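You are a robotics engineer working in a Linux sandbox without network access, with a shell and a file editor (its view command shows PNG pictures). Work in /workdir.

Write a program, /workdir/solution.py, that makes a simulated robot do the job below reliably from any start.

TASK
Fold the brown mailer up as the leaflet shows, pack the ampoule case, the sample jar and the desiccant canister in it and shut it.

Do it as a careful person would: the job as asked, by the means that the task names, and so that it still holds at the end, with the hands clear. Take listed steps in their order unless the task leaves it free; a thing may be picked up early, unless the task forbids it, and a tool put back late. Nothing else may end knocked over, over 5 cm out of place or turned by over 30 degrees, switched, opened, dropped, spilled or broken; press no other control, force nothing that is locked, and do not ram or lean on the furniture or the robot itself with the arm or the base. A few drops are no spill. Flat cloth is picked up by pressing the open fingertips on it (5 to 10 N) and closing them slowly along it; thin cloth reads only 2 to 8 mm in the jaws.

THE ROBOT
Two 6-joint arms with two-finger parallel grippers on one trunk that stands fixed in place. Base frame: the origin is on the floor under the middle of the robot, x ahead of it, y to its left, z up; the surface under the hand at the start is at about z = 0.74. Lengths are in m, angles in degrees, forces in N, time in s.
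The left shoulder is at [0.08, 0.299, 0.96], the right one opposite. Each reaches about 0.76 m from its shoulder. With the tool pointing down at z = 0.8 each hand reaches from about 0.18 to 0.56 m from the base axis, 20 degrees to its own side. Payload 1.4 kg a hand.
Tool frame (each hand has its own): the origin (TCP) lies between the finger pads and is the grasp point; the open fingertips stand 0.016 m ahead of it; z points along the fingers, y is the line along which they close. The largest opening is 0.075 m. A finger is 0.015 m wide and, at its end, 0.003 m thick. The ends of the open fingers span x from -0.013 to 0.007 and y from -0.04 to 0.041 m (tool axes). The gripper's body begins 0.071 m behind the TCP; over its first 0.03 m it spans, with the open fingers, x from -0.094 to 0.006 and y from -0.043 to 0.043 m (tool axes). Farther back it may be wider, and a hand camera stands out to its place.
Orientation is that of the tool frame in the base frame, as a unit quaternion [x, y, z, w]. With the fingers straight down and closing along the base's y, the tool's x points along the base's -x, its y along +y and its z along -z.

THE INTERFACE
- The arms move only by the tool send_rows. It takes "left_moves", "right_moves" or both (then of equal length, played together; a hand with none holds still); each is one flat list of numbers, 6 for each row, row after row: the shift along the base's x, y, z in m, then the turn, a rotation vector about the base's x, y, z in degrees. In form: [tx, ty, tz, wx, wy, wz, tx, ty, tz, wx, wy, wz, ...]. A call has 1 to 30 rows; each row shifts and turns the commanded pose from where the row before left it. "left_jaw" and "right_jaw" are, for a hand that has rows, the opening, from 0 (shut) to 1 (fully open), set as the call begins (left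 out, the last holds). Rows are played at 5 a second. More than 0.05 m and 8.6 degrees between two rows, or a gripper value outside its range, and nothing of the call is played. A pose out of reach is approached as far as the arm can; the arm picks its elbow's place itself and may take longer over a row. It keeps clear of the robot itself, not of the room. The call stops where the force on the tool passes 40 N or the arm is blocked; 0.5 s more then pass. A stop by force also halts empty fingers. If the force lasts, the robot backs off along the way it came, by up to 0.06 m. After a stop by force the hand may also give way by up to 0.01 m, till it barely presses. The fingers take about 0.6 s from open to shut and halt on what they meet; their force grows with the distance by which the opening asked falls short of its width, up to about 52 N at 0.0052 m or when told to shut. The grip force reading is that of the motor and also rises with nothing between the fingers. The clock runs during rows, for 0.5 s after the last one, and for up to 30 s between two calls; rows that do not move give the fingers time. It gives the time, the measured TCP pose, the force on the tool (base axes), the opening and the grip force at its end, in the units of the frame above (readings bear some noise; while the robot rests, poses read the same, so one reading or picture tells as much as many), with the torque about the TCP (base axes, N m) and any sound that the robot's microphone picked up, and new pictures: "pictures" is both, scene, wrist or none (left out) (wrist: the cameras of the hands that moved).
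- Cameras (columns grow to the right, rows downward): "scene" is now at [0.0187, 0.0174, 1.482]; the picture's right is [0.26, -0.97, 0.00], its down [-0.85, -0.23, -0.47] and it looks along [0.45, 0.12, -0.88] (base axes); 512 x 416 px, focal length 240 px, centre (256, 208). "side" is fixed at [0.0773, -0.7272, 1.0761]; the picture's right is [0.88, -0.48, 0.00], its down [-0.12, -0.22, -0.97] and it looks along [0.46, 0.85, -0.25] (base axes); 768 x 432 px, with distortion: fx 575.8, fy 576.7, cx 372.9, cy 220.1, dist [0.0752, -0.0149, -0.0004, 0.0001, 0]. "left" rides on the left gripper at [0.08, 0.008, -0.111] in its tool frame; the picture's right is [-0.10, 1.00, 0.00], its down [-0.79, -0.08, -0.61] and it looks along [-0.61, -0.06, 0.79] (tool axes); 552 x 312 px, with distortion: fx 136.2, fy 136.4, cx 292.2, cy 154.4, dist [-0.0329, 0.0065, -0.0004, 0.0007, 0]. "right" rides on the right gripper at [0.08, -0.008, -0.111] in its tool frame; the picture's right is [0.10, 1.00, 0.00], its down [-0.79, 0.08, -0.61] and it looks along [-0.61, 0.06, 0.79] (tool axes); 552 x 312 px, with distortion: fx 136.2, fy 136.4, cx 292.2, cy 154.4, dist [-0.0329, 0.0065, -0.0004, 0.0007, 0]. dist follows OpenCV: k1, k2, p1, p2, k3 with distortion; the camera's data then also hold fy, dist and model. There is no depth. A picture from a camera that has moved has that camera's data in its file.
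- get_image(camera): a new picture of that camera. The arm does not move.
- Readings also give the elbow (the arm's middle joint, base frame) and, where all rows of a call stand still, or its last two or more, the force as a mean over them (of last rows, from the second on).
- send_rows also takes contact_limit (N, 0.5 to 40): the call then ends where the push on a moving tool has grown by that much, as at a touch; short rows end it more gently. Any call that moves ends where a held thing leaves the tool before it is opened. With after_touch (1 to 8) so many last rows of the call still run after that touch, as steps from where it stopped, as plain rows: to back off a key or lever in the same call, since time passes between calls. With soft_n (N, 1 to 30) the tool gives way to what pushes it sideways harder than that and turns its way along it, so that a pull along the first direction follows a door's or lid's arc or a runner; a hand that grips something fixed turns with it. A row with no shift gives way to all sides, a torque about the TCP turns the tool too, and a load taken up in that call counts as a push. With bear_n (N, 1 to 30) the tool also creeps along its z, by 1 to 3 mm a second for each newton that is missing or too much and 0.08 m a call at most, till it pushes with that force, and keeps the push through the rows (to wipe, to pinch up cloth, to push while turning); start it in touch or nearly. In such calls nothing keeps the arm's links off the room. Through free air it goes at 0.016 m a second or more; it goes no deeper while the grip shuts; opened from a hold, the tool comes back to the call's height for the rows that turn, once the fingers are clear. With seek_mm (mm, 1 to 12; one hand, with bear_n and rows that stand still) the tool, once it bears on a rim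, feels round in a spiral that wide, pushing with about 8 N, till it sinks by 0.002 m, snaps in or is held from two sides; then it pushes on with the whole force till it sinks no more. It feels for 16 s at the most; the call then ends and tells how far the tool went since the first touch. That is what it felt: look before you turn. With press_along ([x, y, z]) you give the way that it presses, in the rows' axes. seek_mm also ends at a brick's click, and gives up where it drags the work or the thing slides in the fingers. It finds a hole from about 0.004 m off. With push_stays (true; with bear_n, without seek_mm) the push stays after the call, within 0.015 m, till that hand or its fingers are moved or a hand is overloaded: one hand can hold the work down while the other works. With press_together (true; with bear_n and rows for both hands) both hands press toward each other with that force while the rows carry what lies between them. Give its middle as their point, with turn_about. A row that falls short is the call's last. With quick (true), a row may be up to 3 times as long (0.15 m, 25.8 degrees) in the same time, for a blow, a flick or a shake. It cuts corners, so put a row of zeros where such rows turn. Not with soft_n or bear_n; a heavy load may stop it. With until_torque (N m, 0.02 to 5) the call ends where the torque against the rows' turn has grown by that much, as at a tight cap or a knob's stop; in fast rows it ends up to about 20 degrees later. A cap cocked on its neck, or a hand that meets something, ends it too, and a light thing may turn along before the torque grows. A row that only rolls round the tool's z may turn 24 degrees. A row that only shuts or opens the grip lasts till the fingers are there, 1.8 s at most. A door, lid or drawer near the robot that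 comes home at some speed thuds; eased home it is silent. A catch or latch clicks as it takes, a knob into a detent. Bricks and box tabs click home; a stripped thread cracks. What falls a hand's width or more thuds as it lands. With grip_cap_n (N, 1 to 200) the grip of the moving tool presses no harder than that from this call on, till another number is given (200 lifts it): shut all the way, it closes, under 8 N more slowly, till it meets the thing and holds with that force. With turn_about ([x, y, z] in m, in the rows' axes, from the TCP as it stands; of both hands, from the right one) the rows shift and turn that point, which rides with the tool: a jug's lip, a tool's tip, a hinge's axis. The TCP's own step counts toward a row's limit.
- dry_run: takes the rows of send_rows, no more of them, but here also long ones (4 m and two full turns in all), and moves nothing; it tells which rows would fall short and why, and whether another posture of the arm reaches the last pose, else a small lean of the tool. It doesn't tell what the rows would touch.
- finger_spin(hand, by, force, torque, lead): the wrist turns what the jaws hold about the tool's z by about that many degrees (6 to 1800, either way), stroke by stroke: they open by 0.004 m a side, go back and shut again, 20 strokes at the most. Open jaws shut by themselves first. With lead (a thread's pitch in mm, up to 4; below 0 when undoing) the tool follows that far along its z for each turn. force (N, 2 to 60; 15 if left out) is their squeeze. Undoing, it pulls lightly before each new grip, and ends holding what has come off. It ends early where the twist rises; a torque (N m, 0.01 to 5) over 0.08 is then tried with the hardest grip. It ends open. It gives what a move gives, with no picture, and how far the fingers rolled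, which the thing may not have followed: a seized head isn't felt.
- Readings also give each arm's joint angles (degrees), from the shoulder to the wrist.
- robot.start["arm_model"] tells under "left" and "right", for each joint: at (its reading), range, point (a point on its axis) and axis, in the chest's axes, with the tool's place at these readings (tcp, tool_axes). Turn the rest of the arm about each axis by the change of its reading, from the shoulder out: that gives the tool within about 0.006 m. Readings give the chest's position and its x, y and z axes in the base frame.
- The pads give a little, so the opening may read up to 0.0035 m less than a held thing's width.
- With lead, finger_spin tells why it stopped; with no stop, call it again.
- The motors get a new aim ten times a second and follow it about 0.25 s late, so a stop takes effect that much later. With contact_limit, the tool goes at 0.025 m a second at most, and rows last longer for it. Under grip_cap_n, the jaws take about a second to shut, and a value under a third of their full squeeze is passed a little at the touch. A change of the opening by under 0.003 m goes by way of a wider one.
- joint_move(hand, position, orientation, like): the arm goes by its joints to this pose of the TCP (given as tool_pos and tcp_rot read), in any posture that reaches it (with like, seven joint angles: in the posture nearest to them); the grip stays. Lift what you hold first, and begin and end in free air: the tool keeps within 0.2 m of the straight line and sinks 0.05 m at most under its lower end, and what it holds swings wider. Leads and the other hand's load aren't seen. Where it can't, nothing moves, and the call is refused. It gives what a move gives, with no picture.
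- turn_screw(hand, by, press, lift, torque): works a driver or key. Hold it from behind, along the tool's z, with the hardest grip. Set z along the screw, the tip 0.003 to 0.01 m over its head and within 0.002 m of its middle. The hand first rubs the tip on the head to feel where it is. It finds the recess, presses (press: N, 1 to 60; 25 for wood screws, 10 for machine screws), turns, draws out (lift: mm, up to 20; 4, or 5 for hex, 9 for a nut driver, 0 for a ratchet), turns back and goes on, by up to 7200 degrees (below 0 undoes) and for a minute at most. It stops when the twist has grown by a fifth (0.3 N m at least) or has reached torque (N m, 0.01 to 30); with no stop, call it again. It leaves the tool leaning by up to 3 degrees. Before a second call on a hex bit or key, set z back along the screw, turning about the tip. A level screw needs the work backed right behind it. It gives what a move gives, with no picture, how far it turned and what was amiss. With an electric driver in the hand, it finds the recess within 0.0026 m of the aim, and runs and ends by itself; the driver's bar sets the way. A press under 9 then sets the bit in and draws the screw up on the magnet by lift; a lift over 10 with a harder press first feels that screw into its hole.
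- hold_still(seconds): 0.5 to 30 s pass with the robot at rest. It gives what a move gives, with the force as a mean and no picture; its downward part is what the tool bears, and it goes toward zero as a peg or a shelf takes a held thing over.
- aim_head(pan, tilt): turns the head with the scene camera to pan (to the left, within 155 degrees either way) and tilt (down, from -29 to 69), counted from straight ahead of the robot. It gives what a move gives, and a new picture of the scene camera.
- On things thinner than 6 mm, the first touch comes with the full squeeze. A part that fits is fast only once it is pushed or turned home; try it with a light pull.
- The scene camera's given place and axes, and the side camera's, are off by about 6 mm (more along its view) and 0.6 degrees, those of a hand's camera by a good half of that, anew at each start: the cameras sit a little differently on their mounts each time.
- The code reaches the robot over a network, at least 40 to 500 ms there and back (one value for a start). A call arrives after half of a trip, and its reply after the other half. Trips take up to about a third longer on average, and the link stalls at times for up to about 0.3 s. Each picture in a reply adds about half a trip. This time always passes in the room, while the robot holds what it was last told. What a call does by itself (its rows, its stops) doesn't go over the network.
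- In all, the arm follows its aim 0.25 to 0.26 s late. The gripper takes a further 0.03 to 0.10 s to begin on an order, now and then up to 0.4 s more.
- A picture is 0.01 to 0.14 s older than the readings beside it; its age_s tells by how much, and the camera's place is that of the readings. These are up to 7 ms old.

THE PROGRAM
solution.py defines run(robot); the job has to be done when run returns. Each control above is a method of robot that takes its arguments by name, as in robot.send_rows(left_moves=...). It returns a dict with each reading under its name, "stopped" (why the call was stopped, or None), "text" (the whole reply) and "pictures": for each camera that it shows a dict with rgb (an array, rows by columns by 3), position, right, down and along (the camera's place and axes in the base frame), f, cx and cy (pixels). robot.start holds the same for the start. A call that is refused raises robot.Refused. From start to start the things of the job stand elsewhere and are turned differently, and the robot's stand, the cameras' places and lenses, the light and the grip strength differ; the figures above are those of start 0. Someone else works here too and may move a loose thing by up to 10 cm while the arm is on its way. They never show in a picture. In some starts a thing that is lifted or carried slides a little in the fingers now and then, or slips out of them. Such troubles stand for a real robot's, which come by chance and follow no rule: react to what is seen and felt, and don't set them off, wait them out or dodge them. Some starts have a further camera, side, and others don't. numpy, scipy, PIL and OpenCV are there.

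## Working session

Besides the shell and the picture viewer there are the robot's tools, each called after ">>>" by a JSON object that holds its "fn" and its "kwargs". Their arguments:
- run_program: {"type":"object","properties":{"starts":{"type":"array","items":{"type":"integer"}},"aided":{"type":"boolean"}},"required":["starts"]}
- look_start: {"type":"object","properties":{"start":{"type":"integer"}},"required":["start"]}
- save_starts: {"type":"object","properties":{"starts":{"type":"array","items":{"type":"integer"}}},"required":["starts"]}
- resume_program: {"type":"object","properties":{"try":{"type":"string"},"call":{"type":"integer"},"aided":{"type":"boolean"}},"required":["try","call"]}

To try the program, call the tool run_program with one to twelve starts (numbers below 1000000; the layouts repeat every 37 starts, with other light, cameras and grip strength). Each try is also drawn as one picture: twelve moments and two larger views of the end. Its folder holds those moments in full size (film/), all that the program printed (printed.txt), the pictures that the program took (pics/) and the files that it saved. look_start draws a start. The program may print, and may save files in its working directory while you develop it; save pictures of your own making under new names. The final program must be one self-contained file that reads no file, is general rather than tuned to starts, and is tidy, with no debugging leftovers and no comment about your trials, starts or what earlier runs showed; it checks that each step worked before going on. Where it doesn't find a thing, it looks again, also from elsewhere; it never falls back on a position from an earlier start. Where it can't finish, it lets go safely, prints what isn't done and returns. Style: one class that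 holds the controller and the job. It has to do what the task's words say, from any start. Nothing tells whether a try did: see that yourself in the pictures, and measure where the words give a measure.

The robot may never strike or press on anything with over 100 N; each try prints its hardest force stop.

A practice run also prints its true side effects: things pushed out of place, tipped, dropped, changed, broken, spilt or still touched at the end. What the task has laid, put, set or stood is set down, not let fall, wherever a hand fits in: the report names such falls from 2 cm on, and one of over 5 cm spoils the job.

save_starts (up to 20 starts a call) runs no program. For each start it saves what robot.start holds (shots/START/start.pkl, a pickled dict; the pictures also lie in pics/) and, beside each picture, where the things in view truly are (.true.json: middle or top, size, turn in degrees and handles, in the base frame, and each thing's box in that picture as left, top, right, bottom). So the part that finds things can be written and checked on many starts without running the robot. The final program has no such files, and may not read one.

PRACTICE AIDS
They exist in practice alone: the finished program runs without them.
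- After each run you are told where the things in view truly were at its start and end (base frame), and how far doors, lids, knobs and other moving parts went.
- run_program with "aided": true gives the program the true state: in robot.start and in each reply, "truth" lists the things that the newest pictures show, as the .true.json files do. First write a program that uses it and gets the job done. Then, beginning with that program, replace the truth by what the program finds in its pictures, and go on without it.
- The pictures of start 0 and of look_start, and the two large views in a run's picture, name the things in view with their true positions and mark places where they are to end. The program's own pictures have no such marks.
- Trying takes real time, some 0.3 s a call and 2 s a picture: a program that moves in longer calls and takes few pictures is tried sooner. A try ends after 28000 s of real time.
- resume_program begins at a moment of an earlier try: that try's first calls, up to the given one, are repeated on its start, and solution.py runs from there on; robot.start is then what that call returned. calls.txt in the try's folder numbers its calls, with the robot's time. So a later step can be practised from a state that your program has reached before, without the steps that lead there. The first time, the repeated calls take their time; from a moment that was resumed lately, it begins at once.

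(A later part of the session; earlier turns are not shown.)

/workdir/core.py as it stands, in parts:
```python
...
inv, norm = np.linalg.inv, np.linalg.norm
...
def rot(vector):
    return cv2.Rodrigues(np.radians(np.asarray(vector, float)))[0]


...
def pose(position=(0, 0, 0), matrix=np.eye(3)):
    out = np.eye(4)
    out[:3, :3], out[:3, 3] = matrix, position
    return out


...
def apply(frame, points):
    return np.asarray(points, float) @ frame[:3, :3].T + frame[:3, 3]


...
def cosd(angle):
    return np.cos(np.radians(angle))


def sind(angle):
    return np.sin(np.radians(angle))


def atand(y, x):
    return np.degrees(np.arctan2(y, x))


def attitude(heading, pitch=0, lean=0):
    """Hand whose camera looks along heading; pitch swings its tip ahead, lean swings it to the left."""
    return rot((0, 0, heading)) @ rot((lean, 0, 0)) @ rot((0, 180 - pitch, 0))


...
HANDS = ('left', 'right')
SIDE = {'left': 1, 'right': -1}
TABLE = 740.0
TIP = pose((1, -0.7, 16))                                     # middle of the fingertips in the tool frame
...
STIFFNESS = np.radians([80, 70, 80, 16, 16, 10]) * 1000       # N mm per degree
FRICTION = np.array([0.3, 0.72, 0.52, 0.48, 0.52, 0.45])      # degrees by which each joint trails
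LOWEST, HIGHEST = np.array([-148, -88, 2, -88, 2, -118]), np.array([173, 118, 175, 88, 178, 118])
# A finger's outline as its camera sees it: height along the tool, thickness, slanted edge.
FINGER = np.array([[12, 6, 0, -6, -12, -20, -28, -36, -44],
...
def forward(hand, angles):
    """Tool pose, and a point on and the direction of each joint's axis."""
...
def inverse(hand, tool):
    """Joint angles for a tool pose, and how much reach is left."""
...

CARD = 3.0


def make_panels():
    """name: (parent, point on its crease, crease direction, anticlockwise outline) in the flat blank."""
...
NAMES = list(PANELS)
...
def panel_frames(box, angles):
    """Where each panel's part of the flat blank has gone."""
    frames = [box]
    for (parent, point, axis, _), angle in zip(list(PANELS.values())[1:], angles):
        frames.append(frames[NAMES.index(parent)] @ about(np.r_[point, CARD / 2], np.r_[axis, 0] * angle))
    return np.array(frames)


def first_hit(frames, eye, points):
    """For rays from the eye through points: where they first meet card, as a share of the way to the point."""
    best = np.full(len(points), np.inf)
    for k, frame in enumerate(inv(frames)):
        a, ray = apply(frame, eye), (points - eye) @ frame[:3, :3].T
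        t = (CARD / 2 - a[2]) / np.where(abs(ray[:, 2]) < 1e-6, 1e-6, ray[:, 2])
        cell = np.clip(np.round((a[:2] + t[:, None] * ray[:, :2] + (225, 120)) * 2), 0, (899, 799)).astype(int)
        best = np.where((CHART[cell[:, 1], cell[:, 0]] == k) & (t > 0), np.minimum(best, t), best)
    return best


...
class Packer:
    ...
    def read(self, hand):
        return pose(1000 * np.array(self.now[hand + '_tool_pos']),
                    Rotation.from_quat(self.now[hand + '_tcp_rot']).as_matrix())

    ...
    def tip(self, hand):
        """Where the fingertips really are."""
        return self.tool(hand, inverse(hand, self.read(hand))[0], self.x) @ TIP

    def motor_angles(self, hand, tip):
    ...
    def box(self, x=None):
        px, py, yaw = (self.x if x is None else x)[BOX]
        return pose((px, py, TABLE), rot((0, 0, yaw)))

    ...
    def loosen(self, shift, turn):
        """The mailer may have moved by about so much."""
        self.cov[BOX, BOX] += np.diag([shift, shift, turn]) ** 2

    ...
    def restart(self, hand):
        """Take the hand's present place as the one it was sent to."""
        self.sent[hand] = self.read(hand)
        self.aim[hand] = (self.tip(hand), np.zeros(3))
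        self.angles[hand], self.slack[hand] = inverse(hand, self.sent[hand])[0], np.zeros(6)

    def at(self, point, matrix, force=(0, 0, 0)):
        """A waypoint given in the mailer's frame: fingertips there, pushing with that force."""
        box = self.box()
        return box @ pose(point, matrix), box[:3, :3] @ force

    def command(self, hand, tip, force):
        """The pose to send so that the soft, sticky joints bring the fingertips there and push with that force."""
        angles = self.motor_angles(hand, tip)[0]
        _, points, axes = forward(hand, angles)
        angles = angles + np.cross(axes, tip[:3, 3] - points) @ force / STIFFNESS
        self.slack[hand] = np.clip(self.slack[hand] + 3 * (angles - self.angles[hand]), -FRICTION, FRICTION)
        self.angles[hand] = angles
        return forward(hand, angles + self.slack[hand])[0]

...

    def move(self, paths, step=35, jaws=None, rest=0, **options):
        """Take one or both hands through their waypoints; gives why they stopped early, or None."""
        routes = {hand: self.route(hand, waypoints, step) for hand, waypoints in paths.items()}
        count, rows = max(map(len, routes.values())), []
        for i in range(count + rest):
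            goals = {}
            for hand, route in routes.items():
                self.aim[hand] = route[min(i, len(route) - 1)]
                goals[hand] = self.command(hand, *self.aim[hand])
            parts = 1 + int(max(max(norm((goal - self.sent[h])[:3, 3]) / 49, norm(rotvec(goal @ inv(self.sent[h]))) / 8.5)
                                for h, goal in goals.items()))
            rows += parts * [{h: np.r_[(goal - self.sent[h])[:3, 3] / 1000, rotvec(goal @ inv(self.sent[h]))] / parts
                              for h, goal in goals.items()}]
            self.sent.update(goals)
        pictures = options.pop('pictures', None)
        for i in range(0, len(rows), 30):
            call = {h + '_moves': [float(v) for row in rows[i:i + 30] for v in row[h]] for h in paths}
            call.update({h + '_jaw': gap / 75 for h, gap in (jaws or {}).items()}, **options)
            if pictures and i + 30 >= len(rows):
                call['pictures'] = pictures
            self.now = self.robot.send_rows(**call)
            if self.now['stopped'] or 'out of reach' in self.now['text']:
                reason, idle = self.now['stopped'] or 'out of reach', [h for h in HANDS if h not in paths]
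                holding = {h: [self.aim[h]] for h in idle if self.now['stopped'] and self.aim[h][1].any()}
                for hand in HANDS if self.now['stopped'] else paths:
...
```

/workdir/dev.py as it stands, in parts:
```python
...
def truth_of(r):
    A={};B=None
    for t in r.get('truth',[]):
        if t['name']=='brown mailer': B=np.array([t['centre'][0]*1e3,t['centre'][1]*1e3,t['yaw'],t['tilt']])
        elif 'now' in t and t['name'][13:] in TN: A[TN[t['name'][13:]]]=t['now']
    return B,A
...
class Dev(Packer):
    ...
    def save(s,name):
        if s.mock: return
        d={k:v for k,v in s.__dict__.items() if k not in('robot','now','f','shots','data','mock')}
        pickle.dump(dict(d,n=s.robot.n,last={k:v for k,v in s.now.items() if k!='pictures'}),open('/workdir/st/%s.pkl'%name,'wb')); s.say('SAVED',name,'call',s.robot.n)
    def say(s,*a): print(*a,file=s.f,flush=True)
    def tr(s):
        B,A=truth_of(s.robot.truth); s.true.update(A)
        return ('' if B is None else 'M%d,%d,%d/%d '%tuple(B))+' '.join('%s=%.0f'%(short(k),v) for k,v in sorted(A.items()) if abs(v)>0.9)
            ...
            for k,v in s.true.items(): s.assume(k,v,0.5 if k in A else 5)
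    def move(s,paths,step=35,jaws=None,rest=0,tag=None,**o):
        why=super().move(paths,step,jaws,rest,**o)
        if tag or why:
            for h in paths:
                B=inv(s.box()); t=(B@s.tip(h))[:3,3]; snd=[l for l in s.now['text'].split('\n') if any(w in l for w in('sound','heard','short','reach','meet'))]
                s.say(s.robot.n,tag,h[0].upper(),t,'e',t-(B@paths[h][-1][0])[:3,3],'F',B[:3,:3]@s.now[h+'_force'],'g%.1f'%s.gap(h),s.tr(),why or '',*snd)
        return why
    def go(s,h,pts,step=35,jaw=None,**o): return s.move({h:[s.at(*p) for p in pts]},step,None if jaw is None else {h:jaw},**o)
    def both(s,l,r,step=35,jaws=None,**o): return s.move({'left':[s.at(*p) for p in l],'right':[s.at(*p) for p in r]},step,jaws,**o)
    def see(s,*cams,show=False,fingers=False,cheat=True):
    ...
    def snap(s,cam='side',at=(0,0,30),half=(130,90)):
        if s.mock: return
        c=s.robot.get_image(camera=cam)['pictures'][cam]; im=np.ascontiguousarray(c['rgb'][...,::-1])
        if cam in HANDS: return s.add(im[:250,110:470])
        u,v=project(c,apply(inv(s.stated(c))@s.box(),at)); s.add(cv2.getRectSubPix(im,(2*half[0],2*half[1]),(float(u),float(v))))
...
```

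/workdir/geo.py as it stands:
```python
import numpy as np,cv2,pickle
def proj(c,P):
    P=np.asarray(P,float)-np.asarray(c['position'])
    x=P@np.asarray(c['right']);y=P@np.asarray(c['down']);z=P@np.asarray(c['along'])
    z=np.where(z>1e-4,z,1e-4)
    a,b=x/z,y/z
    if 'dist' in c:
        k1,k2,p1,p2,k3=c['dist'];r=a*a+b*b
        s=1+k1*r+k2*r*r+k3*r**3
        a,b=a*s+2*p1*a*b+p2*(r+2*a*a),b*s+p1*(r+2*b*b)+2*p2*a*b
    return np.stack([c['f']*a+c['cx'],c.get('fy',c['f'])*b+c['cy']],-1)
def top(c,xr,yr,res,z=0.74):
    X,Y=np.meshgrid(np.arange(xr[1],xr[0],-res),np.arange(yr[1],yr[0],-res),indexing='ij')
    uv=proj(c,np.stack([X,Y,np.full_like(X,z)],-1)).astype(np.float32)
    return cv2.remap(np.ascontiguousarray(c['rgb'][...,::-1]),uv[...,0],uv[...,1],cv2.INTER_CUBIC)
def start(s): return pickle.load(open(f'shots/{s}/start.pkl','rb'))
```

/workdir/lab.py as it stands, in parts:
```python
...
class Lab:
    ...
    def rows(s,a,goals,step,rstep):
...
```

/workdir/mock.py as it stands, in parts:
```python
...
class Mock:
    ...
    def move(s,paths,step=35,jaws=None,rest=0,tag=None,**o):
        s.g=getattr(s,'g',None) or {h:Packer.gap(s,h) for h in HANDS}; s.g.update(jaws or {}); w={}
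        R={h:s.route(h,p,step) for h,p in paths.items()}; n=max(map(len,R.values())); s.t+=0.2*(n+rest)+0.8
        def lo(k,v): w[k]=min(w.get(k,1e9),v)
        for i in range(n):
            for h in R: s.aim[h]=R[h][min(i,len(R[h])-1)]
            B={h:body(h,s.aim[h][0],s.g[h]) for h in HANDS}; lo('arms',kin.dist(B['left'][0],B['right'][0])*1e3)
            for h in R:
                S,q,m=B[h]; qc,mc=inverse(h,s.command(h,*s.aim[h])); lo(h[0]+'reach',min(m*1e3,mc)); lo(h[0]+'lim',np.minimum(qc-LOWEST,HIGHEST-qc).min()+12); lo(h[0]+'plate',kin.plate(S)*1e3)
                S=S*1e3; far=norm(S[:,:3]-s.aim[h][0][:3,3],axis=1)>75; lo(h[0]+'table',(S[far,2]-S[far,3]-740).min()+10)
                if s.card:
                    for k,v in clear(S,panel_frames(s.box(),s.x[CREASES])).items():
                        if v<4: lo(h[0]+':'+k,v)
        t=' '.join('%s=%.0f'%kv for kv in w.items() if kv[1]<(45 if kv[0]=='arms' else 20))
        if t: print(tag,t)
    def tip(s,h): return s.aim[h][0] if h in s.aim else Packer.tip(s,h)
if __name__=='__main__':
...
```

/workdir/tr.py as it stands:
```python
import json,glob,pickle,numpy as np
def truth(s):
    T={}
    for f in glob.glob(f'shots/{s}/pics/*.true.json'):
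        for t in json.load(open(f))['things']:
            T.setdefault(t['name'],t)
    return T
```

View /workdir/start0/pics/000_scene.png

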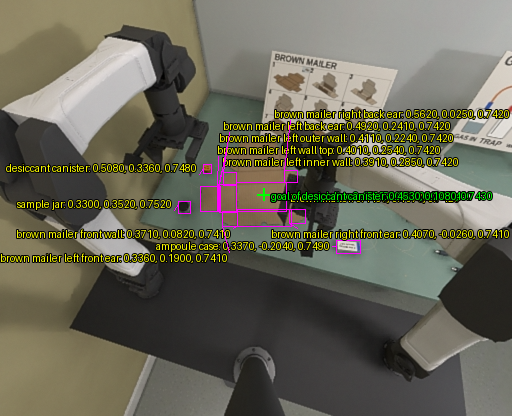

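View /workdir/start0/pics/000_side.png

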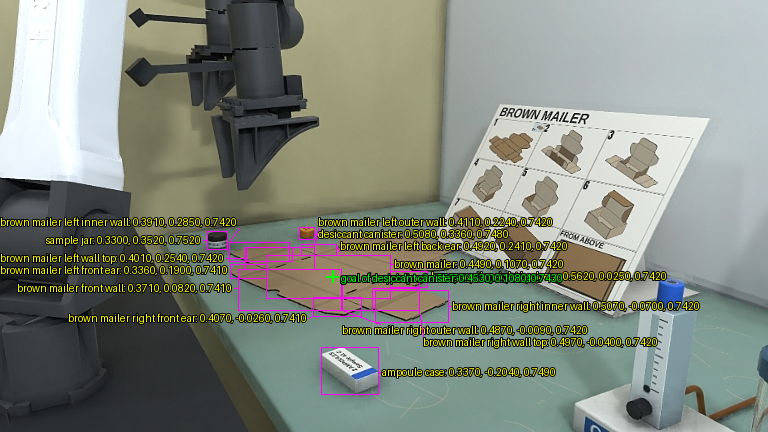

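```bash
cd /workdir && python -c "
from tr import truth
T=truth(36)
for k,v in T.items(): print(k,{a:b for a,b in v.items() if a not in('name','box')})
" | cut -c1-330 | head -30
```

```text
brown mailer {'centre': [0.416, 0.098, 0.741], 'size': [0.186, 0.108, 0.003], 'yaw': -179.0, 'tilt': 0, 'foot_top_z': [0.74, 0.743]}
ampoule case {'centre': [0.468, -0.249, 0.749], 'size': [0.07, 0.03, 0.018], 'yaw': -117.0, 'tilt': 0, 'foot_top_z': [0.74, 0.758]}
brown mailer inside {'top': [0.416, 0.094, 0.743], 'size': [0.142, 0.081], 'yaw': -179.0}
sample jar {'centre': [0.409, 0.336, 0.752], 'size': [0.037, 0.037, 0.025], 'yaw': 157.0, 'tilt': 0, 'foot_top_z': [0.74, 0.765]}
desiccant canister {'centre': [0.53, 0.244, 0.748], 'size': [0.03, 0.03, 0.017], 'yaw': 15.0, 'tilt': 0, 'foot_top_z': [0.74, 0.757]}
brown mailer right lid wing {'centre': [0.314, -0.068, 0.741], 'handles': [[0.294, -0.079, 0.741]], 'moves': 'turns', 'axis': [-0.01, 1.0, 0.0], 'pivot': [0.335, -0.066, 0.741], 'now': 0.0, 'shut_open': [90.0, 0.0]}
brown mailer lid {'centre': [0.417, -0.067, 0.741], 'moves': 'turns', 'axis': [-1.0, -0.01, 0.0], 'pivot': [0.417, -0.014, 0.741], 'now': -0.0, 'shut_open': [90.0, 0.0]}
brown mailer tuck flap {'centre': [0.418, -0.144, 0.741], 'handles': [[0.418, -0.162, 0.741]], 'moves': 'turns', 'axis': [-1.0, -0.01, 0.0], 'pivot': [0.418, -0.119, 0.741], 'now': -0.0, 'shut_open': [90.0, 0.0]}
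brown mailer right back ear {'centre': [0.303, 0.015, 0.741], 'handles': [[0.284, 0.019, 0.741]], 'moves': 'turns', 'axis': [-0.01, 1.0, 0.0], 'pivot': [0.327, 0.013, 0.741], 'now': 0.0, 'shut_open': [90.0, 0.0]}
brown mailer back wall {'centre': [0.416, 0.015, 0.741], 'moves': 'turns', 'axis': [-1.0, -0.01, 0.0], 'pivot': [0.416, 0.044, 0.741], 'now': -0.0, 'shut_open': [90.0, 0.0]}
brown mailer right front ear {'centre': [0.301, 0.178, 0.741], 'handles': [[0.283, 0.174, 0.741]], 'moves': 'turns', 'axis': [-0.01, 1.0, 0.0], 'pivot': [0.325, 0.181, 0.741], 'now': -0.0, 'shut_open': [90.0, 0.0]}
brown mailer right outer wall {'centre': [0.293, 0.097, 0.741], 'moves': 'turns', 'axis': [-0.01, 1.0, 0.0], 'pivot': [0.322, 0.097, 0.741], 'now': -0.0, 'shut_open': [90.0, 0.0]}
brown mailer right wall top {'centre': [0.261, 0.096, 0.741], 'moves': 'turns', 'axis': [-0.01, 1.0, 0.0], 'pivot': [0.264, 0.096, 0.741], 'now': -0.0, 'shut_open': [90.0, 0.0]}
brown mailer right inner wall {'centre': [0.229, 0.096, 0.741], 'handles': [[0.208, 0.096, 0.741]], 'moves': 'turns', 'axis': [-0.01, 1.0, 0.0], 'pivot': [0.257, 0.096, 0.741], 'now': -0.0, 'shut_open': [90.0, 0.0]}
brown mailer left lid wing {'centre': [0.52, -0.066, 0.741], 'handles': [[0.54, -0.077, 0.741]], 'moves': 'turns', 'axis': [0.01, -1.0, 0.0], 'pivot': [0.499, -0.064, 0.741], 'now': 0.0, 'shut_open': [90.0, 0.0]}
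brown mailer front wall {'centre': [0.415, 0.18, 0.741], 'moves': 'turns', 'axis': [1.0, 0.01, 0.0], 'pivot': [0.415, 0.152, 0.741], 'now': 0.0, 'shut_open': [90.0, 0.0]}
```

```bash
cd /workdir && python - <<'E'
import re
s=open('core.py').read()
s=s.replace("""FRICTION = np.array([0.3, 0.72, 0.52, 0.48, 0.52, 0.45])      # degrees by which each joint trails
""","""FRICTION = np.array([0.3, 0.72, 0.52, 0.48, 0.52, 0.45])      # degrees by which each joint trails
FLEX = 0.09                                                   # give of the links, as a share of the joints'
""")
s=s.replace("""        return self.tool(hand, inverse(hand, self.read(hand))[0], self.x) @ TIP
""","""        return self.tool(hand, inverse(hand, self.read(hand))[0] - FLEX * self.strain(hand), self.x) @ TIP

    def strain(self, hand):
        \"\"\"How far a load holds each joint back from its command.\"\"\"
        return inverse(hand, self.sent[hand])[0] - self.slack[hand] - inverse(hand, self.read(hand))[0]

    def levers(self, hand, angles):
        tool, points, axes = forward(hand, angles)
        return np.cross(axes, (tool @ TIP)[:3, 3] - points)

    def effort(self, hand):
        \"\"\"The force with which the fingertips push, in the mailer's frame.\"\"\"
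        levers = self.levers(hand, inverse(hand, self.read(hand))[0]) / (STIFFNESS * FRICTION)[:, None]
        return np.linalg.lstsq(levers, self.strain(hand) / FRICTION, rcond=None)[0] @ self.box()[:3, :3]

    def where(self, hand, frame=np.eye(4)):
        \"\"\"The fingertips in a frame that is given in the mailer's.\"\"\"
        return (inv(self.box() @ frame) @ self.tip(hand))[:3, 3]
""")
s=s.replace("""        self.sent[hand] = self.read(hand)
        self.aim[hand] = (self.tip(hand), np.zeros(3))
        self.angles[hand], self.slack[hand] = inverse(hand, self.sent[hand])[0], np.zeros(6)
""","""        self.sent[hand] = self.read(hand)
        self.angles[hand], self.slack[hand] = inverse(hand, self.sent[hand])[0], np.zeros(6)
        self.aim[hand] = (self.tip(hand), np.zeros(3))
""")
s=s.replace("""        _, points, axes = forward(hand, angles)
        angles = angles + np.cross(axes, tip[:3, 3] - points) @ force / STIFFNESS
""","""        angles = angles + (1 + FLEX) * self.levers(hand, angles) @ force / STIFFNESS
""")
s=s.replace("""                goals[hand] = self.command(hand, *self.aim[hand])
""","""                goals[hand] = self.command(hand, *self.aim[hand])
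                if braced:
                    tip, press = self.aim[braced]
                    goals[braced] = self.command(braced, tip, press - self.aim[hand][1] * (0.5, 0.5, 0))
""")
s=s.replace("def move(self, paths, step=35, jaws=None, rest=0, **options):","def move(self, paths, step=35, jaws=None, rest=0, braced=None, **options):")
s=s.replace("for v in row[h]] for h in paths}","for v in row[h]] for h in rows[0]}")
s+='''
    def go(self, hand, waypoints, step=35, jaw=None, **options):
        return self.move({hand: [self.at(*w) for w in waypoints]}, step, None if jaw is None else {hand: jaw}, **options)

    # ------------------------------------------------------------ folding

    def polar(self, hand, hinge, back=0):
        """Angle and radius round a crease of the card that the fingertips stand so far behind."""
        x, y, _ = self.where(hand, hinge)
        radius = np.sqrt(max(x * x + y * y - back * back, 1))
        return (atand(y, x) + atand(back, radius) + 90) % 360 - 90, radius

    def swing(self, hand, hinge, radius, goal, matrix, length, back=4, grip=0, stride=20, slip=14):
        """Push a panel round its crease in strides, each with the force that the last one showed to be needed."""
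        def needed(angle):
            return SPRING * length * min(angle, 11 + 0.4 * angle) / radius

        extra, (angle, _) = 0, self.polar(hand, hinge, back)
        for _ in range(int((goal - angle) / stride) + 5):
            aim = min(angle + stride, goal + 2)
            self.go(hand, [around(hinge, a, radius, matrix, back, needed(a) + extra, grip)
                           for a in np.linspace(max(angle, 0), aim, 4)[1:]], step=15, braced=OTHER[hand])
            angle, reached = self.polar(hand, hinge, back)
            extra = np.clip(self.effort(hand) @ hinge[:3, :3] @ (-sind(angle), cosd(angle), 0) - needed(angle), -4, 8)
            self.note('swing', hand, aim, angle, reached, extra, needed(angle))
            if abs(reached - radius) > slip:
                return False
            if angle > goal - 3:
                return True
        return False
'''
s=s.replace("""SIDE = {'left': 1, 'right': -1}
""","""SIDE, OTHER = {'left': 1, 'right': -1}, {'left': 'right', 'right': 'left'}
""")
s=s.replace("""CARD = 3.0

""","""CARD = 3.0
SPRING = 0.052                                                # N mm per degree, for each mm of a crease

""")
s=s.replace("""def first_hit(""","""def hinge_at(point, outward, rising=(0, 0, 1)):
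    \"\"\"A frame on a crease: x runs out along the unfolded panel, y the way it is folded.\"\"\"
    return pose(point, np.array([outward, rising, np.cross(outward, rising)], float).T)


def around(hinge, angle, radius, matrix, back=0, push=0, grip=0):
    \"\"\"A waypoint behind a panel at that angle, pushing it on, and toward its crease with grip.\"\"\"
    frame = hinge @ pose(matrix=rot((0, 0, angle)))
    return apply(frame, (radius, -back, 0)), matrix, frame[:3, :3] @ (-grip, push, 0)


def first_hit(""")
open('core.py','w').write(s)
d=open('dev.py').read()
d=d.replace("""    def go(s,h,pts,step=35,jaw=None,**o): return s.move({h:[s.at(*p) for p in pts]},step,None if jaw is None else {h:jaw},**o)
""","""    def note(s,*a):
        hs=[h for h in a if isinstance(h,str) and h in HANDS]
        s.say(s.robot.n,*[('%.1f'%v if isinstance(v,(float,np.floating)) else v) for v in a],*(['F',s.effort(hs[0]),'o',s.where(OTHER[hs[0]])] if hs else []),s.tr(),*s.sounds())
    def sounds(s): return [l for l in s.now['text'].split('\\n') if any(w in l for w in('sound','heard','short','reach','meet'))]
""")
d=d.replace("'F',B[:3,:3]@s.now[h+'_force'],","'F',s.effort(h),")
d=d.replace("def move(s,paths,step=35,jaws=None,rest=0,tag=None,**o):","def move(s,paths,step=35,jaws=None,rest=0,tag=None,**o):")
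open('dev.py','w').write(d)
m=open('mock.py').read()
m=m.replace("    def tip(s,h):","    def note(s,*a): pass\n    def effort(s,h): return s.aim[h][1]@s.box()[:3,:3]\n    def tip(s,h):")
m=m.replace("if t: print(tag,t)","if t: print(tag or [(h[0],s.where(h).round()) for h in R],t)")
open('mock.py','w').write(m)
E
cat > exp.py <<'E'
from dev import *
STATE='/workdir/st/a0.pkl'
U=30
A=lambda lean,pitch=0,head=0:attitude(180+head,pitch,lean)
def lift(P,h,hinge,r,R,goal,length,grip,stride):
    hinge=hinge@pose((3,-1.5,0)); out=lambda d,z,f=0,dn=0:(apply(hinge,(r+d,z,0)),R,hinge[:3,:3]@(-f,-dn,0))
    for k in range(4):
        P.go(h,[out(7,14),out(6,4),out(6,0,0,1.5),out(2,0,0,1.5),out(-1,0,3,2)],jaw=0,step=10)
        P.go(h,[out(-1,0,11,2)],tag='push',braced=OTHER[h])
        P.go(h,[out(-1,1,11,0)]+[around(hinge,np.degrees(z/r),r-1,R,0,SPRING*length*np.degrees(z/r)/r,grip) for z in(4,8,12)],braced=OTHER[h],tag='start')
        ok=abs(P.polar(h,hinge)[1]-r)<9 and P.swing(h,hinge,r-1,goal,R,length,0,grip,stride,slip=11)
        a,rr=P.polar(h,hinge)
        P.go(h,[around(hinge,a,rr+2,R),around(hinge,a,r+13,R),out(12,max(30,r*sind(a)))],tag='off',braced=OTHER[h])
        if ok or P.mock: return
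def main(P):
    Rr=A(45); Rl=A(-45)
    P.go('right',[((U,18,4.5),A(35)),((U,14,20),Rr),((U,14,12),Rr),((U,14,5),Rr),((U,14,5),Rr,(0,0,-23))],step=15,tag='press')
    H=hinge_at((U,-54,1.5),(0,-1,0))
    lift(P,'left',H,57,A(0),58,180,11,17)
    P.go('left',[((U,-122,14),Rl)],jaw=0); P.snap()
    P.go('left',[((U,-112,6),Rl),around(H,16,46,Rl,4)],step=12,tag='under')
    P.swing('left',H,45,125,Rl,180)
    P.swing('left',H,45,150,A(-38),180,stride=14)
    P.snap(); P.robot.hold_still(seconds=3)
    P.go('left',[around(H,a,45,Rl,4,max(0,(a-85)/6)) for a in(130,110,90,70)]+[((U,-85,80),Rl)],braced='right',tag='back')
    P.go('right',[((U,14,5),Rr),((U,50,50),Rr),((U,280,50),A(0))],pictures='wrist',tag='over'); P.loosen(3,2); P.see('right',show=True)
    R=A(-5)
    P.go('left',[((U,-60,90),A(-20)),((U,-27,75),R),((U,-27,20),R),((U,-27,3),R),((U,-27,3),R,(0,0,-23))],tag='press',step=20)
    P.save('a1')
    H=hinge_at((U,54,1.5),(0,1,0))
    lift(P,'right',H,214,A(0),40,130,6,12)
    Rr=A(55)
    P.go('right',[((U,282,14),Rr)],jaw=0); P.snap(half=(160,110),at=(0,60,60))
    P.go('right',[((U,270,6),Rr),((U,250,10),Rr)],step=12,tag='under')
    P.go('right',[around(H,a,195,Rr,4,1) for a in(10,20,32,45)],step=25,tag='up')
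    P.go('right',[around(H,a,r,Rr,4,f) for a,r,f in((60,140,2),(70,90,4),(73,60,6),(75,45,8))],step=25,tag='in',braced='left')
    P.snap(half=(160,110),at=(0,30,80))
    P.save('a2')
    P.swing('right',H,45,125,Rr,180)
    P.snap(half=(160,110),at=(0,30,80))
    P.save('a3')
    P.swing('right',H,45,152,Rr,230,stride=14)
    P.snap(half=(160,110),at=(0,30,80)); P.robot.hold_still(seconds=3)
    P.go('right',[around(H,a,45,Rr,4,max(0,(a-85)/6)) for a in(130,110,90,70,55)]+[((U,150,30),Rr),((U,280,50),Rr)],braced='left',tag='back')
    P.snap('scene',half=(80,55)); P.note('end')
E
python mock.py 36
```

```text
[('l', array([ 30., -22.,  33.]))] arms=42
[('l', array([ 30., -16.,  26.]))] arms=34
back arms=42
[('r', array([30., 22., 33.]))] arms=39
[('r', array([30., 15., 25.]))] arms=36
back arms=38
time 70
```

>>> {"fn": "resume_program", "kwargs": {"try": "015_start36", "call": 5, "aided": true}}

```text
start 36: the program ran to its end; ended at 96 s after 54 calls; force stops 0; side effects: sample box is still touched; picture: runs/021_start36/film.png
truly, at the start (base frame, m): brown mailer middle [0.416, 0.098, 0.741], turned -179.0 degrees; ampoule case middle [0.468, -0.249, 0.749], turned -117.0 degrees; brown mailer inside top [0.416, 0.094, 0.743], turned -179.0 degrees; sample jar middle [0.409, 0.336, 0.752], turned 157.0 degrees; desiccant canister middle [0.53, 0.244, 0.748], turned 15.0 degrees; brown mailer right lid wing middle [0.314, -0.068, 0.741], turned to 0.0 degrees (shut 90.0, open 0.0); brown mailer lid middle [0.417, -0.067, 0.741], turned to -0.0 degrees (shut 90.0, open 0.0); brown mailer tuck flap middle [0.418, -0.144, 0.741], turned to -0.0 degrees (shut 90.0, open 0.0); brown mailer right back ear middle [0.303, 0.015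, 0.741], turned to 0.0 degrees (shut 90.0, open 0.0); brown mailer back wall middle [0.416, 0.015, 0.741], turned to -0.0 degrees (shut 90.0, open 0.0); brown mailer right front ear middle [0.301, 0.178, 0.741], turned to -0.0 degrees (shut 90.0, open 0.0); brown mailer right outer wall middle [0.293, 0.097, 0.741], turned to -0.0 degrees (shut 90.0, open 0.0); brown mailer right wall top middle [0.261, 0.096, 0.741], turned to -0.0 degrees (shut 90.0, open 0.0); brown mailer right inner wall middle [0.229, 0.096, 0.741], turned to -0.0 degrees (shut 90.0, open 0.0); brown mailer left lid wing middle [0.52, -0.066, 0.741], turned to 0.0 degrees (shut 90.0, open 0.0); brown mailer front wall middle [0.415, 0.18, 0.741], turned to 0.0 degrees (shut 90.0, open 0.0)
truly, at the end (base frame, m): brown mailer middle [0.415, 0.098, 0.741], turned -179.0 degrees; ampoule case middle [0.468, -0.246, 0.749], turned -117.0 degrees; brown mailer inside top [0.415, 0.094, 0.743], turned -179.0 degrees; sample jar middle [0.409, 0.336, 0.752], turned 157.0 degrees; desiccant canister middle [0.53, 0.244, 0.748], turned 15.0 degrees; brown mailer front wall middle [0.414, 0.154, 0.77], turned to 87.2 degrees (shut 90.0, open 0.0); brown mailer right front ear middle [0.304, 0.165, 0.768], turned to -31.4 degrees (shut 90.0, open 0.0); brown mailer right outer wall middle [0.292, 0.097, 0.742], turned to 0.1 degrees (shut 90.0, open 0.0); brown mailer back wall middle [0.416, 0.015, 0.746], turned to 7.9 degrees (shut 90.0, open 0.0); brown mailer right wall top middle [0.26, 0.097, 0.742], turned to -0.0 degrees (shut 90.0, open 0.0); brown mailer right back ear middle [0.302, 0.016, 0.745], turned to 0.0 degrees (shut 90.0, open 0.0); brown mailer lid middle [0.416, -0.015, 0.802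], turned to 80.0 degrees (shut 90.0, open 0.0); brown mailer left front ear middle [0.524, 0.167, 0.768], turned to -31.4 degrees (shut 90.0, open 0.0); brown mailer right inner wall middle [0.228, 0.096, 0.742], turned to -0.0 degrees (shut 90.0, open 0.0); brown mailer left outer wall middle [0.537, 0.099, 0.742], turned to 0.0 degrees (shut 90.0, open 0.0); brown mailer right lid wing middle [0.313, -0.017, 0.803], turned to -1.3 degrees (shut 90.0, open 0.0)
truly, parts that move: brown mailer right lid wing turns from 90 (shut) to 0 (open) degrees: 0 at the start, -8.9 to 0 on the way, -1.3 at the end; brown mailer lid turns from 90 (shut) to 0 (open) degrees: -0 at the start, -0.9 to 139.3 on the way, 80 at the end; brown mailer tuck flap turns from 90 (shut) to 0 (open) degrees: -0 at the start, -85.3 to 5.2 on the way, -85.3 at the end; brown mailer right back ear turns from 90 (shut) to 0 (open) degrees: 0 at the start, 0 to 0 on the way, 0 at the end; brown mailer back wall turns from 90 (shut) to 0 (open) degrees: -0 at the start, -0 to 28.7 on the way, 7.9 at the end; brown mailer right front ear turns from 90 (shut) to 0 (open) degrees: -0 at the start, -68.1 to -0 on the way, -31.4 at the end; brown mailer right outer wall turns from 90 (shut) to 0 (open) degrees: -0 at the start, -0 to 0.1 on the way, 0.1 at the end; brown mailer right wall top turns from 90 (shut) to 0 (open) degrees: -0 at the start, -0 to -0 on the way, -0 at the end
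```

```bash
cd /workdir && cat v/last.txt
```

```text
6 press R [36.2 11.   4.3] e [ 6.2 -3.  -0.7] F [  0.2   1.7 -24.6] g0.0 M415,98,-179/0  
8 push L [  30.4 -113.4   -0. ] e [ 0.4 -0.4 -0. ] F [ 0.3 11.2 -0.9] g0.0 M415,98,-179/0  
9 start L [  30.3 -112.6    9.6] e [ 0.3 -0.9 -2.1] F [ 0.2 11.5  0.6] g0.0 M415,98,-179/0 front=10 
10 swing left 26.8 21.0 56.3 1.8 3.2 F [ 0.4 12.1  0.8] o [34.6  9.4  7.2] M415,98,-179/0 front=21
11 swing left 38.0 100.0 41.0 -4.0 8.5 F [-1.1  0.7 -0.5] o [34.3  9.3  7.1] M415,98,-179/0 front=6
12 off L [  31.8 -128.4   53.2] e [ 1.8 -2.4 -2.9] F [0.1 0.5 2.1] g0.0 M415,98,-179/0 front=6 
14 push L [  31.5 -113.8    0.2] e [ 1.5 -0.8  0.2] F [-0.4 11.3 -3. ] g0.0 M415,98,-179/0 front=6 
15 start L [  31.9 -111.8   12.1] e [ 1.9 -0.   0.4] F [-0.3 11.3 -0.8] g0.0 M415,98,-179/0 front=18 
16 swing left 29.4 25.7 55.4 1.7 3.6 F [ 0.2 11.7  0.2] o [34.8  9.5  7.2] M415,98,-179/0 front=31
17 swing left 42.7 43.9 54.5 1.6 4.8 F [-0.3 12.2 -3. ] o [34.6  9.5  7.2] M415,98,-179/0 front=48
18 swing left 60 59.5 54.3 1.6 5.8 F [-0.4 12.1 -6. ] o [34.7  9.6  6.9] M415,98,-179/0 front=63
19 off L [  32.3 -131.3   47.9] e [ 2.3 -5.3 -1.3] F [0.3 1.2 2. ] g0.0 M415,98,-179/0 front=29 
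22 under L [ 34.  -97.5  10.2] e [ 4.   1.8 -0.2] F [-0.8 -0.9  0.9] g0.0 M415,98,-179/0 front=29 
23 swing left 36.5 49.3 43.4 -3.4 6.4 F [-0.8  1.   3.4] o [35.5  9.8  6.3] M415,98,-179/0 front=49
24 swing left 69.3 68.1 42.6 -3.5 8.0 F [0.2 3.7 2.8] o [36.5 10.8  5.3] M415,98,-179/0 front=66
25 swing left 88.1 93.1 42.1 -4.0 10.0 F [0.6 3.1 2.7] o [35.1  9.8  6.7] M415,98,-179/0 front=90
26 swing left 113.1 120.4 42.7 -4.0 12.3 F [0.5 3.7 0.3] o [34.8  9.7  6.6] M415,98,-179/0 front=115
27 swing left 127 138.6 43.4 -4.0 13.8 F [ 0.9  1.9 -0.1] o [34.7  9.5  7. ] M415,98,-179/0 front=133
28 swing left 152 150.0 44.8 3.0 14.8 F [  0.1   8.2 -15.8] o [35.9 10.9  5.6] M415,98,-179/0 front=146 Lfe=-24 Rfe=-24
31 back L [ 31.  -86.1  78.4] e [ 1.  -1.1 -1.6] F [-0.3  0.5  0.1] g0.0 M415,98,-179/0 front=87 Lfe=-32 Rfe=-32 
32 over R [ 33.3 283.6  48.9] e [ 3.3  3.6 -1.1] F [-0.  -0.5  0.9] g0.0 M415,98,-179/0 front=87 Lfe=-32 Rfe=-32 
  see right 224 181 [ 413.7   95.9 -179.1]
33 press L [ 32.9 -25.    5.7] e [2.9 2.  2.7] F [ -0.4  -0.4 -23.8] g0.0 M415,98,-179/0 front=87 Lfe=-32 Rfe=-32 
SAVED a1 call 33
35 push R [ 30.5 267.1   0.2] e [ 0.5 -2.9  0.2] F [ -0.3 -10.4  -2.4] g0.0 M415,98,-179/0 front=87 Lfe=-32 Rfe=-32 
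36 start R [ 30.1 267.7  11. ] e [ 0.1 -2.  -0.9] F [ 0.  -5.6  0.4] g0.0 M415,98,-179/0 back=2 front=87 Lfe=-32 lid=2 Rfe=-32 
37 swing right 15.0 14.1 209.8 1.7 0.4 F [ 0.3 -5.3  0.9] o [ 32.7 -25.1   6.4] M415,98,-179/0 back=8 front=87 Lfe=-32 lid=8 Rfe=-32 tuck=2
38 swing right 26.1 30.2 191.3 -0.1 0.7 F [-0.5 -0.6  0.4] o [ 32.7 -24.7   6.5] M415,98,-179/0 front=87 Lfe=-32 Rfe=-32 tuck=1
39 off R [ 28.2 282.9 106.4] e [-1.8 -0.1 -1.1] F [-0.  -0.2 -0.2] g0.0 M415,98,-179/0 front=87 Lfe=-32 Rfe=-32 tuck=1 
41 push R [ 30.4 267.4   0.3] e [ 0.4 -2.6  0.3] F [ -0.4 -10.6  -2.5] g0.0 M415,98,-179/0 front=87 Lfe=-32 Rfe=-32 
42 start R [ 30.4 267.6   9.6] e [ 0.4 -2.  -2.3] F [ 0.2 -5.4  1.6] g0.0 M415,98,-179/0 back=1 front=87 Lfe=-32 lid=2 Rfe=-32 
43 swing right 14.6 13.9 209.9 1.9 0.4 F [ 0.4 -5.2  1.2] o [ 33.  -25.2   6.2] M415,98,-179/0 back=8 front=87 Lfe=-32 lid=8 Rfe=-32 tuck=2
44 swing right 25.9 26.5 208.9 2.8 0.7 F [ 0.4 -5.3  1.2] o [ 33.  -24.6   6.3] M415,98,-179/0 back=15 front=87 Lfe=-32 lid=14 Rfe=-32 tuck=5
45 swing right 38.5 39.6 203.8 3.6 0.9 F [ 0.5 -4.4  2.1] o [ 33.  -24.4   6.4] M415,98,-179/0 back=15 front=87 Lfe=-31 lid=32 Rfe=-32 tuck=5
46 off R [ 30.  286.3 135.8] e [-0.   3.3 -0.5] F [ 0.1 -0.8 -0. ] g0.0 M415,98,-179/0 front=87 Lfe=-31 Rfe=-31 
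49 under R [ 33.9 251.    6.6] e [ 3.9  1.  -3.4] F [0.2 0.  0.7] g0.0 M415,98,-179/0 front=87 Lfe=-31 lid=8 Rfe=-31 
50 up R [ 32.3 197.4 132.9] e [ 2.3  2.7 -3.7] F [-1.  -2.1  1.4] g0.0 M415,98,-179/0 back=22 front=87 Lfe=-31 lid=28 Rfe=-31 tuck=3 
51 in R [28.2 45.4 76.2] e [ -1.8 -24.1  32.3] F [ 0.2 -0.2 -2.3] g0.0 M415,98,-179/0 back=15 front=87 Lfe=-31 lid=122 Rfe=-31 tuck=1 
SAVED a2 call 52
53 swing right 119.6 116.6 62.9 3.6 12.0 F [ -0.8 -12.2 -10.4] o [ 33.  -24.2   6.6] M415,98,-179/0 back=18 front=87 Lfe=-31 lid=136 Rfe=-31 tuck=-53
SAVED a3 call 54
55 swing right 130.6 129.1 62.0 1.4 16.7 F [ -0.5 -11.9 -13.9] o [ 33.1 -24.6   6.3] M415,98,-179/0 back=28 front=87 Lfe=-31 Lwin=-4 lid=138 Rfe=-31 Rwin=-4 tuck=-83
58 back R [ 30.9 279.5  52.5] e [ 0.9 -0.5  2.5] F [0.4 0.4 0. ] g0.0 M415,98,-179/0 back=8 front=87 Lfe=-31 lid=80 Rfe=-31 Rwin=-1 
59 end M415,98,-179/0 back=8 front=87 Lfe=-31 lid=80 Rfe=-31 Rwin=-1
```

View /workdir/v/last.png

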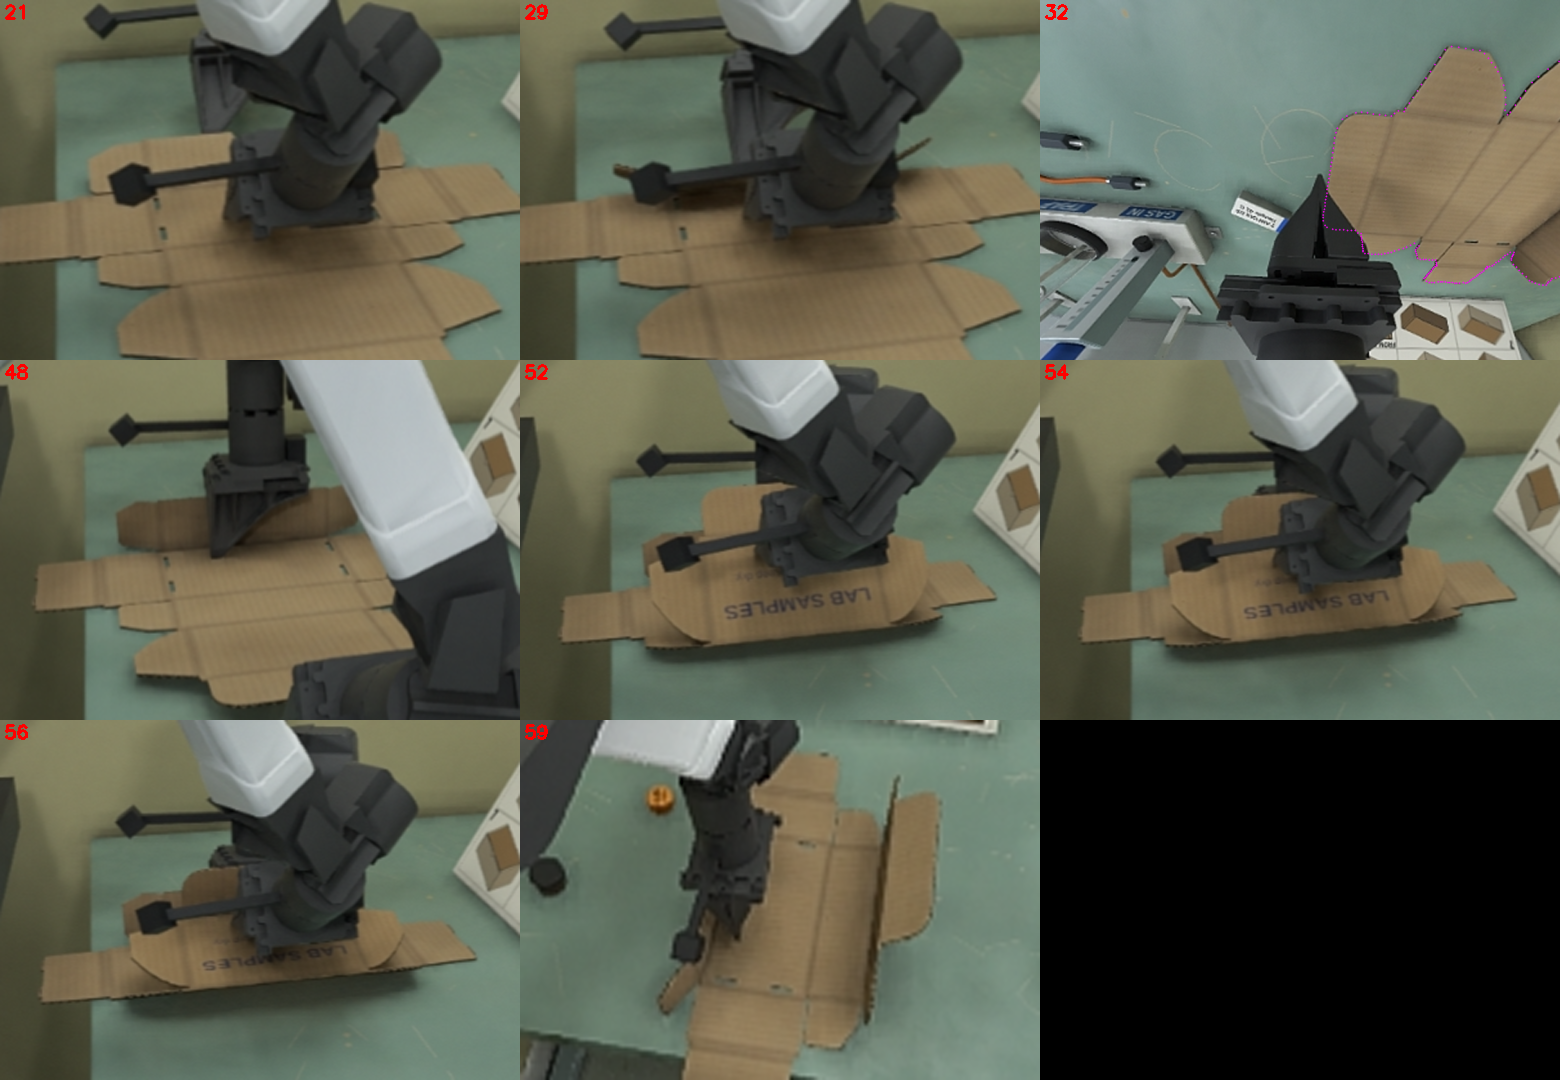

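```bash
cd /workdir
python - <<'E'
import pickle,numpy as np
from dev import *
L=pickle.load(open('runs/021_start36/log.pkl','rb'))
d=pickle.load(open('st/a1.pkl','rb'))
n=5
for name,k,r in L:
    n+=1
    if name!='send_rows': continue
    B,A=truth_of(r)
    if 8<=n<=19 or 35<=n<=50:
        h='left' if n<30 else 'right'
        P=Packer.__new__(Packer); P.__dict__.update(d); P.now=r
        t=(inv(P.box())@P.tool(h,inverse(h,P.read(h))[0],P.x)@TIP)[:3,3]
        ang=[A.get(q,0) for q in NAMES[1:]]; F=panel_frames(np.eye(4),ang)
        q=apply(inv(F[1 if n<30 else 4]),t+(0,3 if n<30 else -3,0))
        print(n,len(k[h+'_moves'])//6,'t%.1f'%r['time'],t,'in panel',q[1:],{a:b for a,b in A.items() if a in('front','back','lid','tuck')},np.array(r[h+'_force']))
E
```

```text
8 2 t17.4 [  27.4 -111.3    0. ] in panel [-108.3    0. ] {'front': 0.0, 'back': 0.1, 'lid': 0.0} [-1.4 10.7 -0.4]
9 4 t18.7 [  27.2 -110.4   10.1] in panel [-108.1    0.7] {'front': 10.0, 'back': 0.1, 'lid': 0.0} [-2.3  9.1 -4.2]
10 3 t19.9 [  27.3 -107.1   20.6] in panel [-107.6    1.5] {'front': 20.9, 'back': 0.1, 'lid': 0.0} [-1.7 11.9 -2.7]
11 3 t21.1 [ 27.  -51.5  40.3] in panel [-52.4  40.6] {'back': 0.1, 'front': 5.7, 'lid': 0.0} [ 0.6 -0.4 -1.4]
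12 7 t23.1 [  29.3 -130.    53.5] in panel [-131.8   46. ] {'back': 0.1, 'front': 5.7, 'lid': 0.0} [ 4.6 -0.7 -1.4]
13 9 t25.6 [  29.2 -115.3   -0.3] in panel [-111.8   -6.1] {'front': 5.7, 'back': 0.1, 'lid': 0.0} [-0.2  2.2  3.4]
14 2 t26.8 [  28.4 -111.7    0.2] in panel [-108.3   -5.4] {'front': 5.9, 'back': 0.1, 'lid': 0.0} [ 0.9 10.7 -1.6]
15 4 t28.2 [  28.6 -109.7   12.4] in panel [-107.4   -4.4] {'front': 18.0, 'back': 0.1, 'lid': 0.0} [ 0.4  9.4 -2.8]
16 3 t29.4 [  28.6 -104.6   24.4] in panel [-106.6   -3.3] {'front': 30.9, 'back': 0.1, 'lid': 0.0} [-0.1 10.1 -1.8]
17 3 t30.6 [ 28.9 -93.8  37.8] in panel [-105.6   -1.8] {'front': 48.2, 'back': 0.1, 'lid': 0.0} [-1.7  9.5  0.9]
18 3 t31.8 [ 29.4 -82.2  46.3] in panel [-105.3   -0.3] {'front': 62.7, 'back': 0.1, 'lid': 0.0} [-1.9  9.6  7.4]
19 5 t33.5 [  29.7 -132.6   48. ] in panel [-142.6    6. ] {'back': 0.1, 'front': 28.7, 'lid': 0.0} [ 5.4 -1.5 -1.9]
35 2 t61.3 [ 29.7 263.5   0.4] in panel [260.5   0.4] {'tuck': -0.0, 'front': 87.2, 'lid': 0.0, 'back': -0.0} [ -1.5 -11.4  -0.2]
36 4 t62.7 [ 29.6 265.7  11.3] in panel [262.9   0.6] {'tuck': 0.0, 'front': 87.2, 'lid': 1.7, 'back': 1.7} [-0.4 -2.6 -1.1]
37 3 t63.9 [ 29.5 258.6  51.5] in panel [262.2   2.3] {'tuck': 1.9, 'front': 87.2, 'lid': 7.5, 'back': 7.9} [-0.5 -3.7 -2.3]
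38 3 t65.1 [ 30.1 222.2  96.2] in panel [220.4  96.1] {'front': 87.2, 'tuck': 1.0, 'back': 0.6, 'lid': -0.9} [-2.9 -0.5 -1.7]
39 4 t66.5 [ 28.3 282.9 106.5] in panel [281.2 105.7] {'front': 87.2, 'back': 0.6, 'tuck': 1.0, 'lid': -0.9} [ 2.5  0.9 -0.1]
40 14 t69.9 [ 30.3 266.6  -0.6] in panel [263.6  -1.2] {'tuck': 0.9, 'front': 87.2, 'lid': -0.9, 'back': 0.6} [-5.1 -3.4  3.1]
41 2 t71.0 [ 29.7 263.7   0.4] in panel [260.7  -0. ] {'tuck': 0.9, 'front': 87.2, 'lid': -0.8, 'back': 0.5} [-3.4 -9.7  0.7]
42 4 t72.4 [ 29.9 265.6  10. ] in panel [262.8   0.2] {'tuck': 0.9, 'front': 87.2, 'lid': 1.5, 'back': 1.4} [ 0.1 -3.7 -1.6]
43 3 t73.6 [ 29.5 258.8  50.7] in panel [262.2   1.8] {'tuck': 2.0, 'front': 87.2, 'lid': 7.6, 'back': 7.7} [-0.2 -3.9 -2.2]
44 3 t74.8 [ 29.5 241.9  93.4] in panel [262.4   3.3] {'front': 87.2, 'tuck': 4.6, 'back': 14.6, 'lid': 14.3} [-0.8 -3.6 -2.1]
45 4 t76.2 [ 29.5 212.4 130.1] in panel [263.4   4.6] {'front': 87.2, 'tuck': 5.2, 'back': 14.7, 'lid': 31.5} [ 0.  -3.1 -0.3]
46 5 t77.9 [ 30.  286.  135.8] in panel [284.2 135.2] {'front': 87.2, 'back': -0.0, 'tuck': 0.5} [6.6 1.4 1.5]
47 9 t80.4 [ 31.4 282.9  14.7] in panel [280.1  -7.3] {'front': 87.2, 'tuck': 0.5, 'back': -0.0, 'lid': 7.3} [-5.4  2.7  1.8]
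49 4 t81.9 [ 33.6 250.9   6.9] in panel [247.3 -11.6] {'tuck': 0.5, 'front': 87.2, 'lid': 7.7, 'back': -0.0} [ 2.5 -1.2 -1.9]
50 7 t83.9 [ 32.1 197.  133.5] in panel [252.1   4. ] {'tuck': 3.1, 'front': 87.2, 'lid': 28.2, 'back': 22.0} [ 3.  -2.6 -3.1]
```

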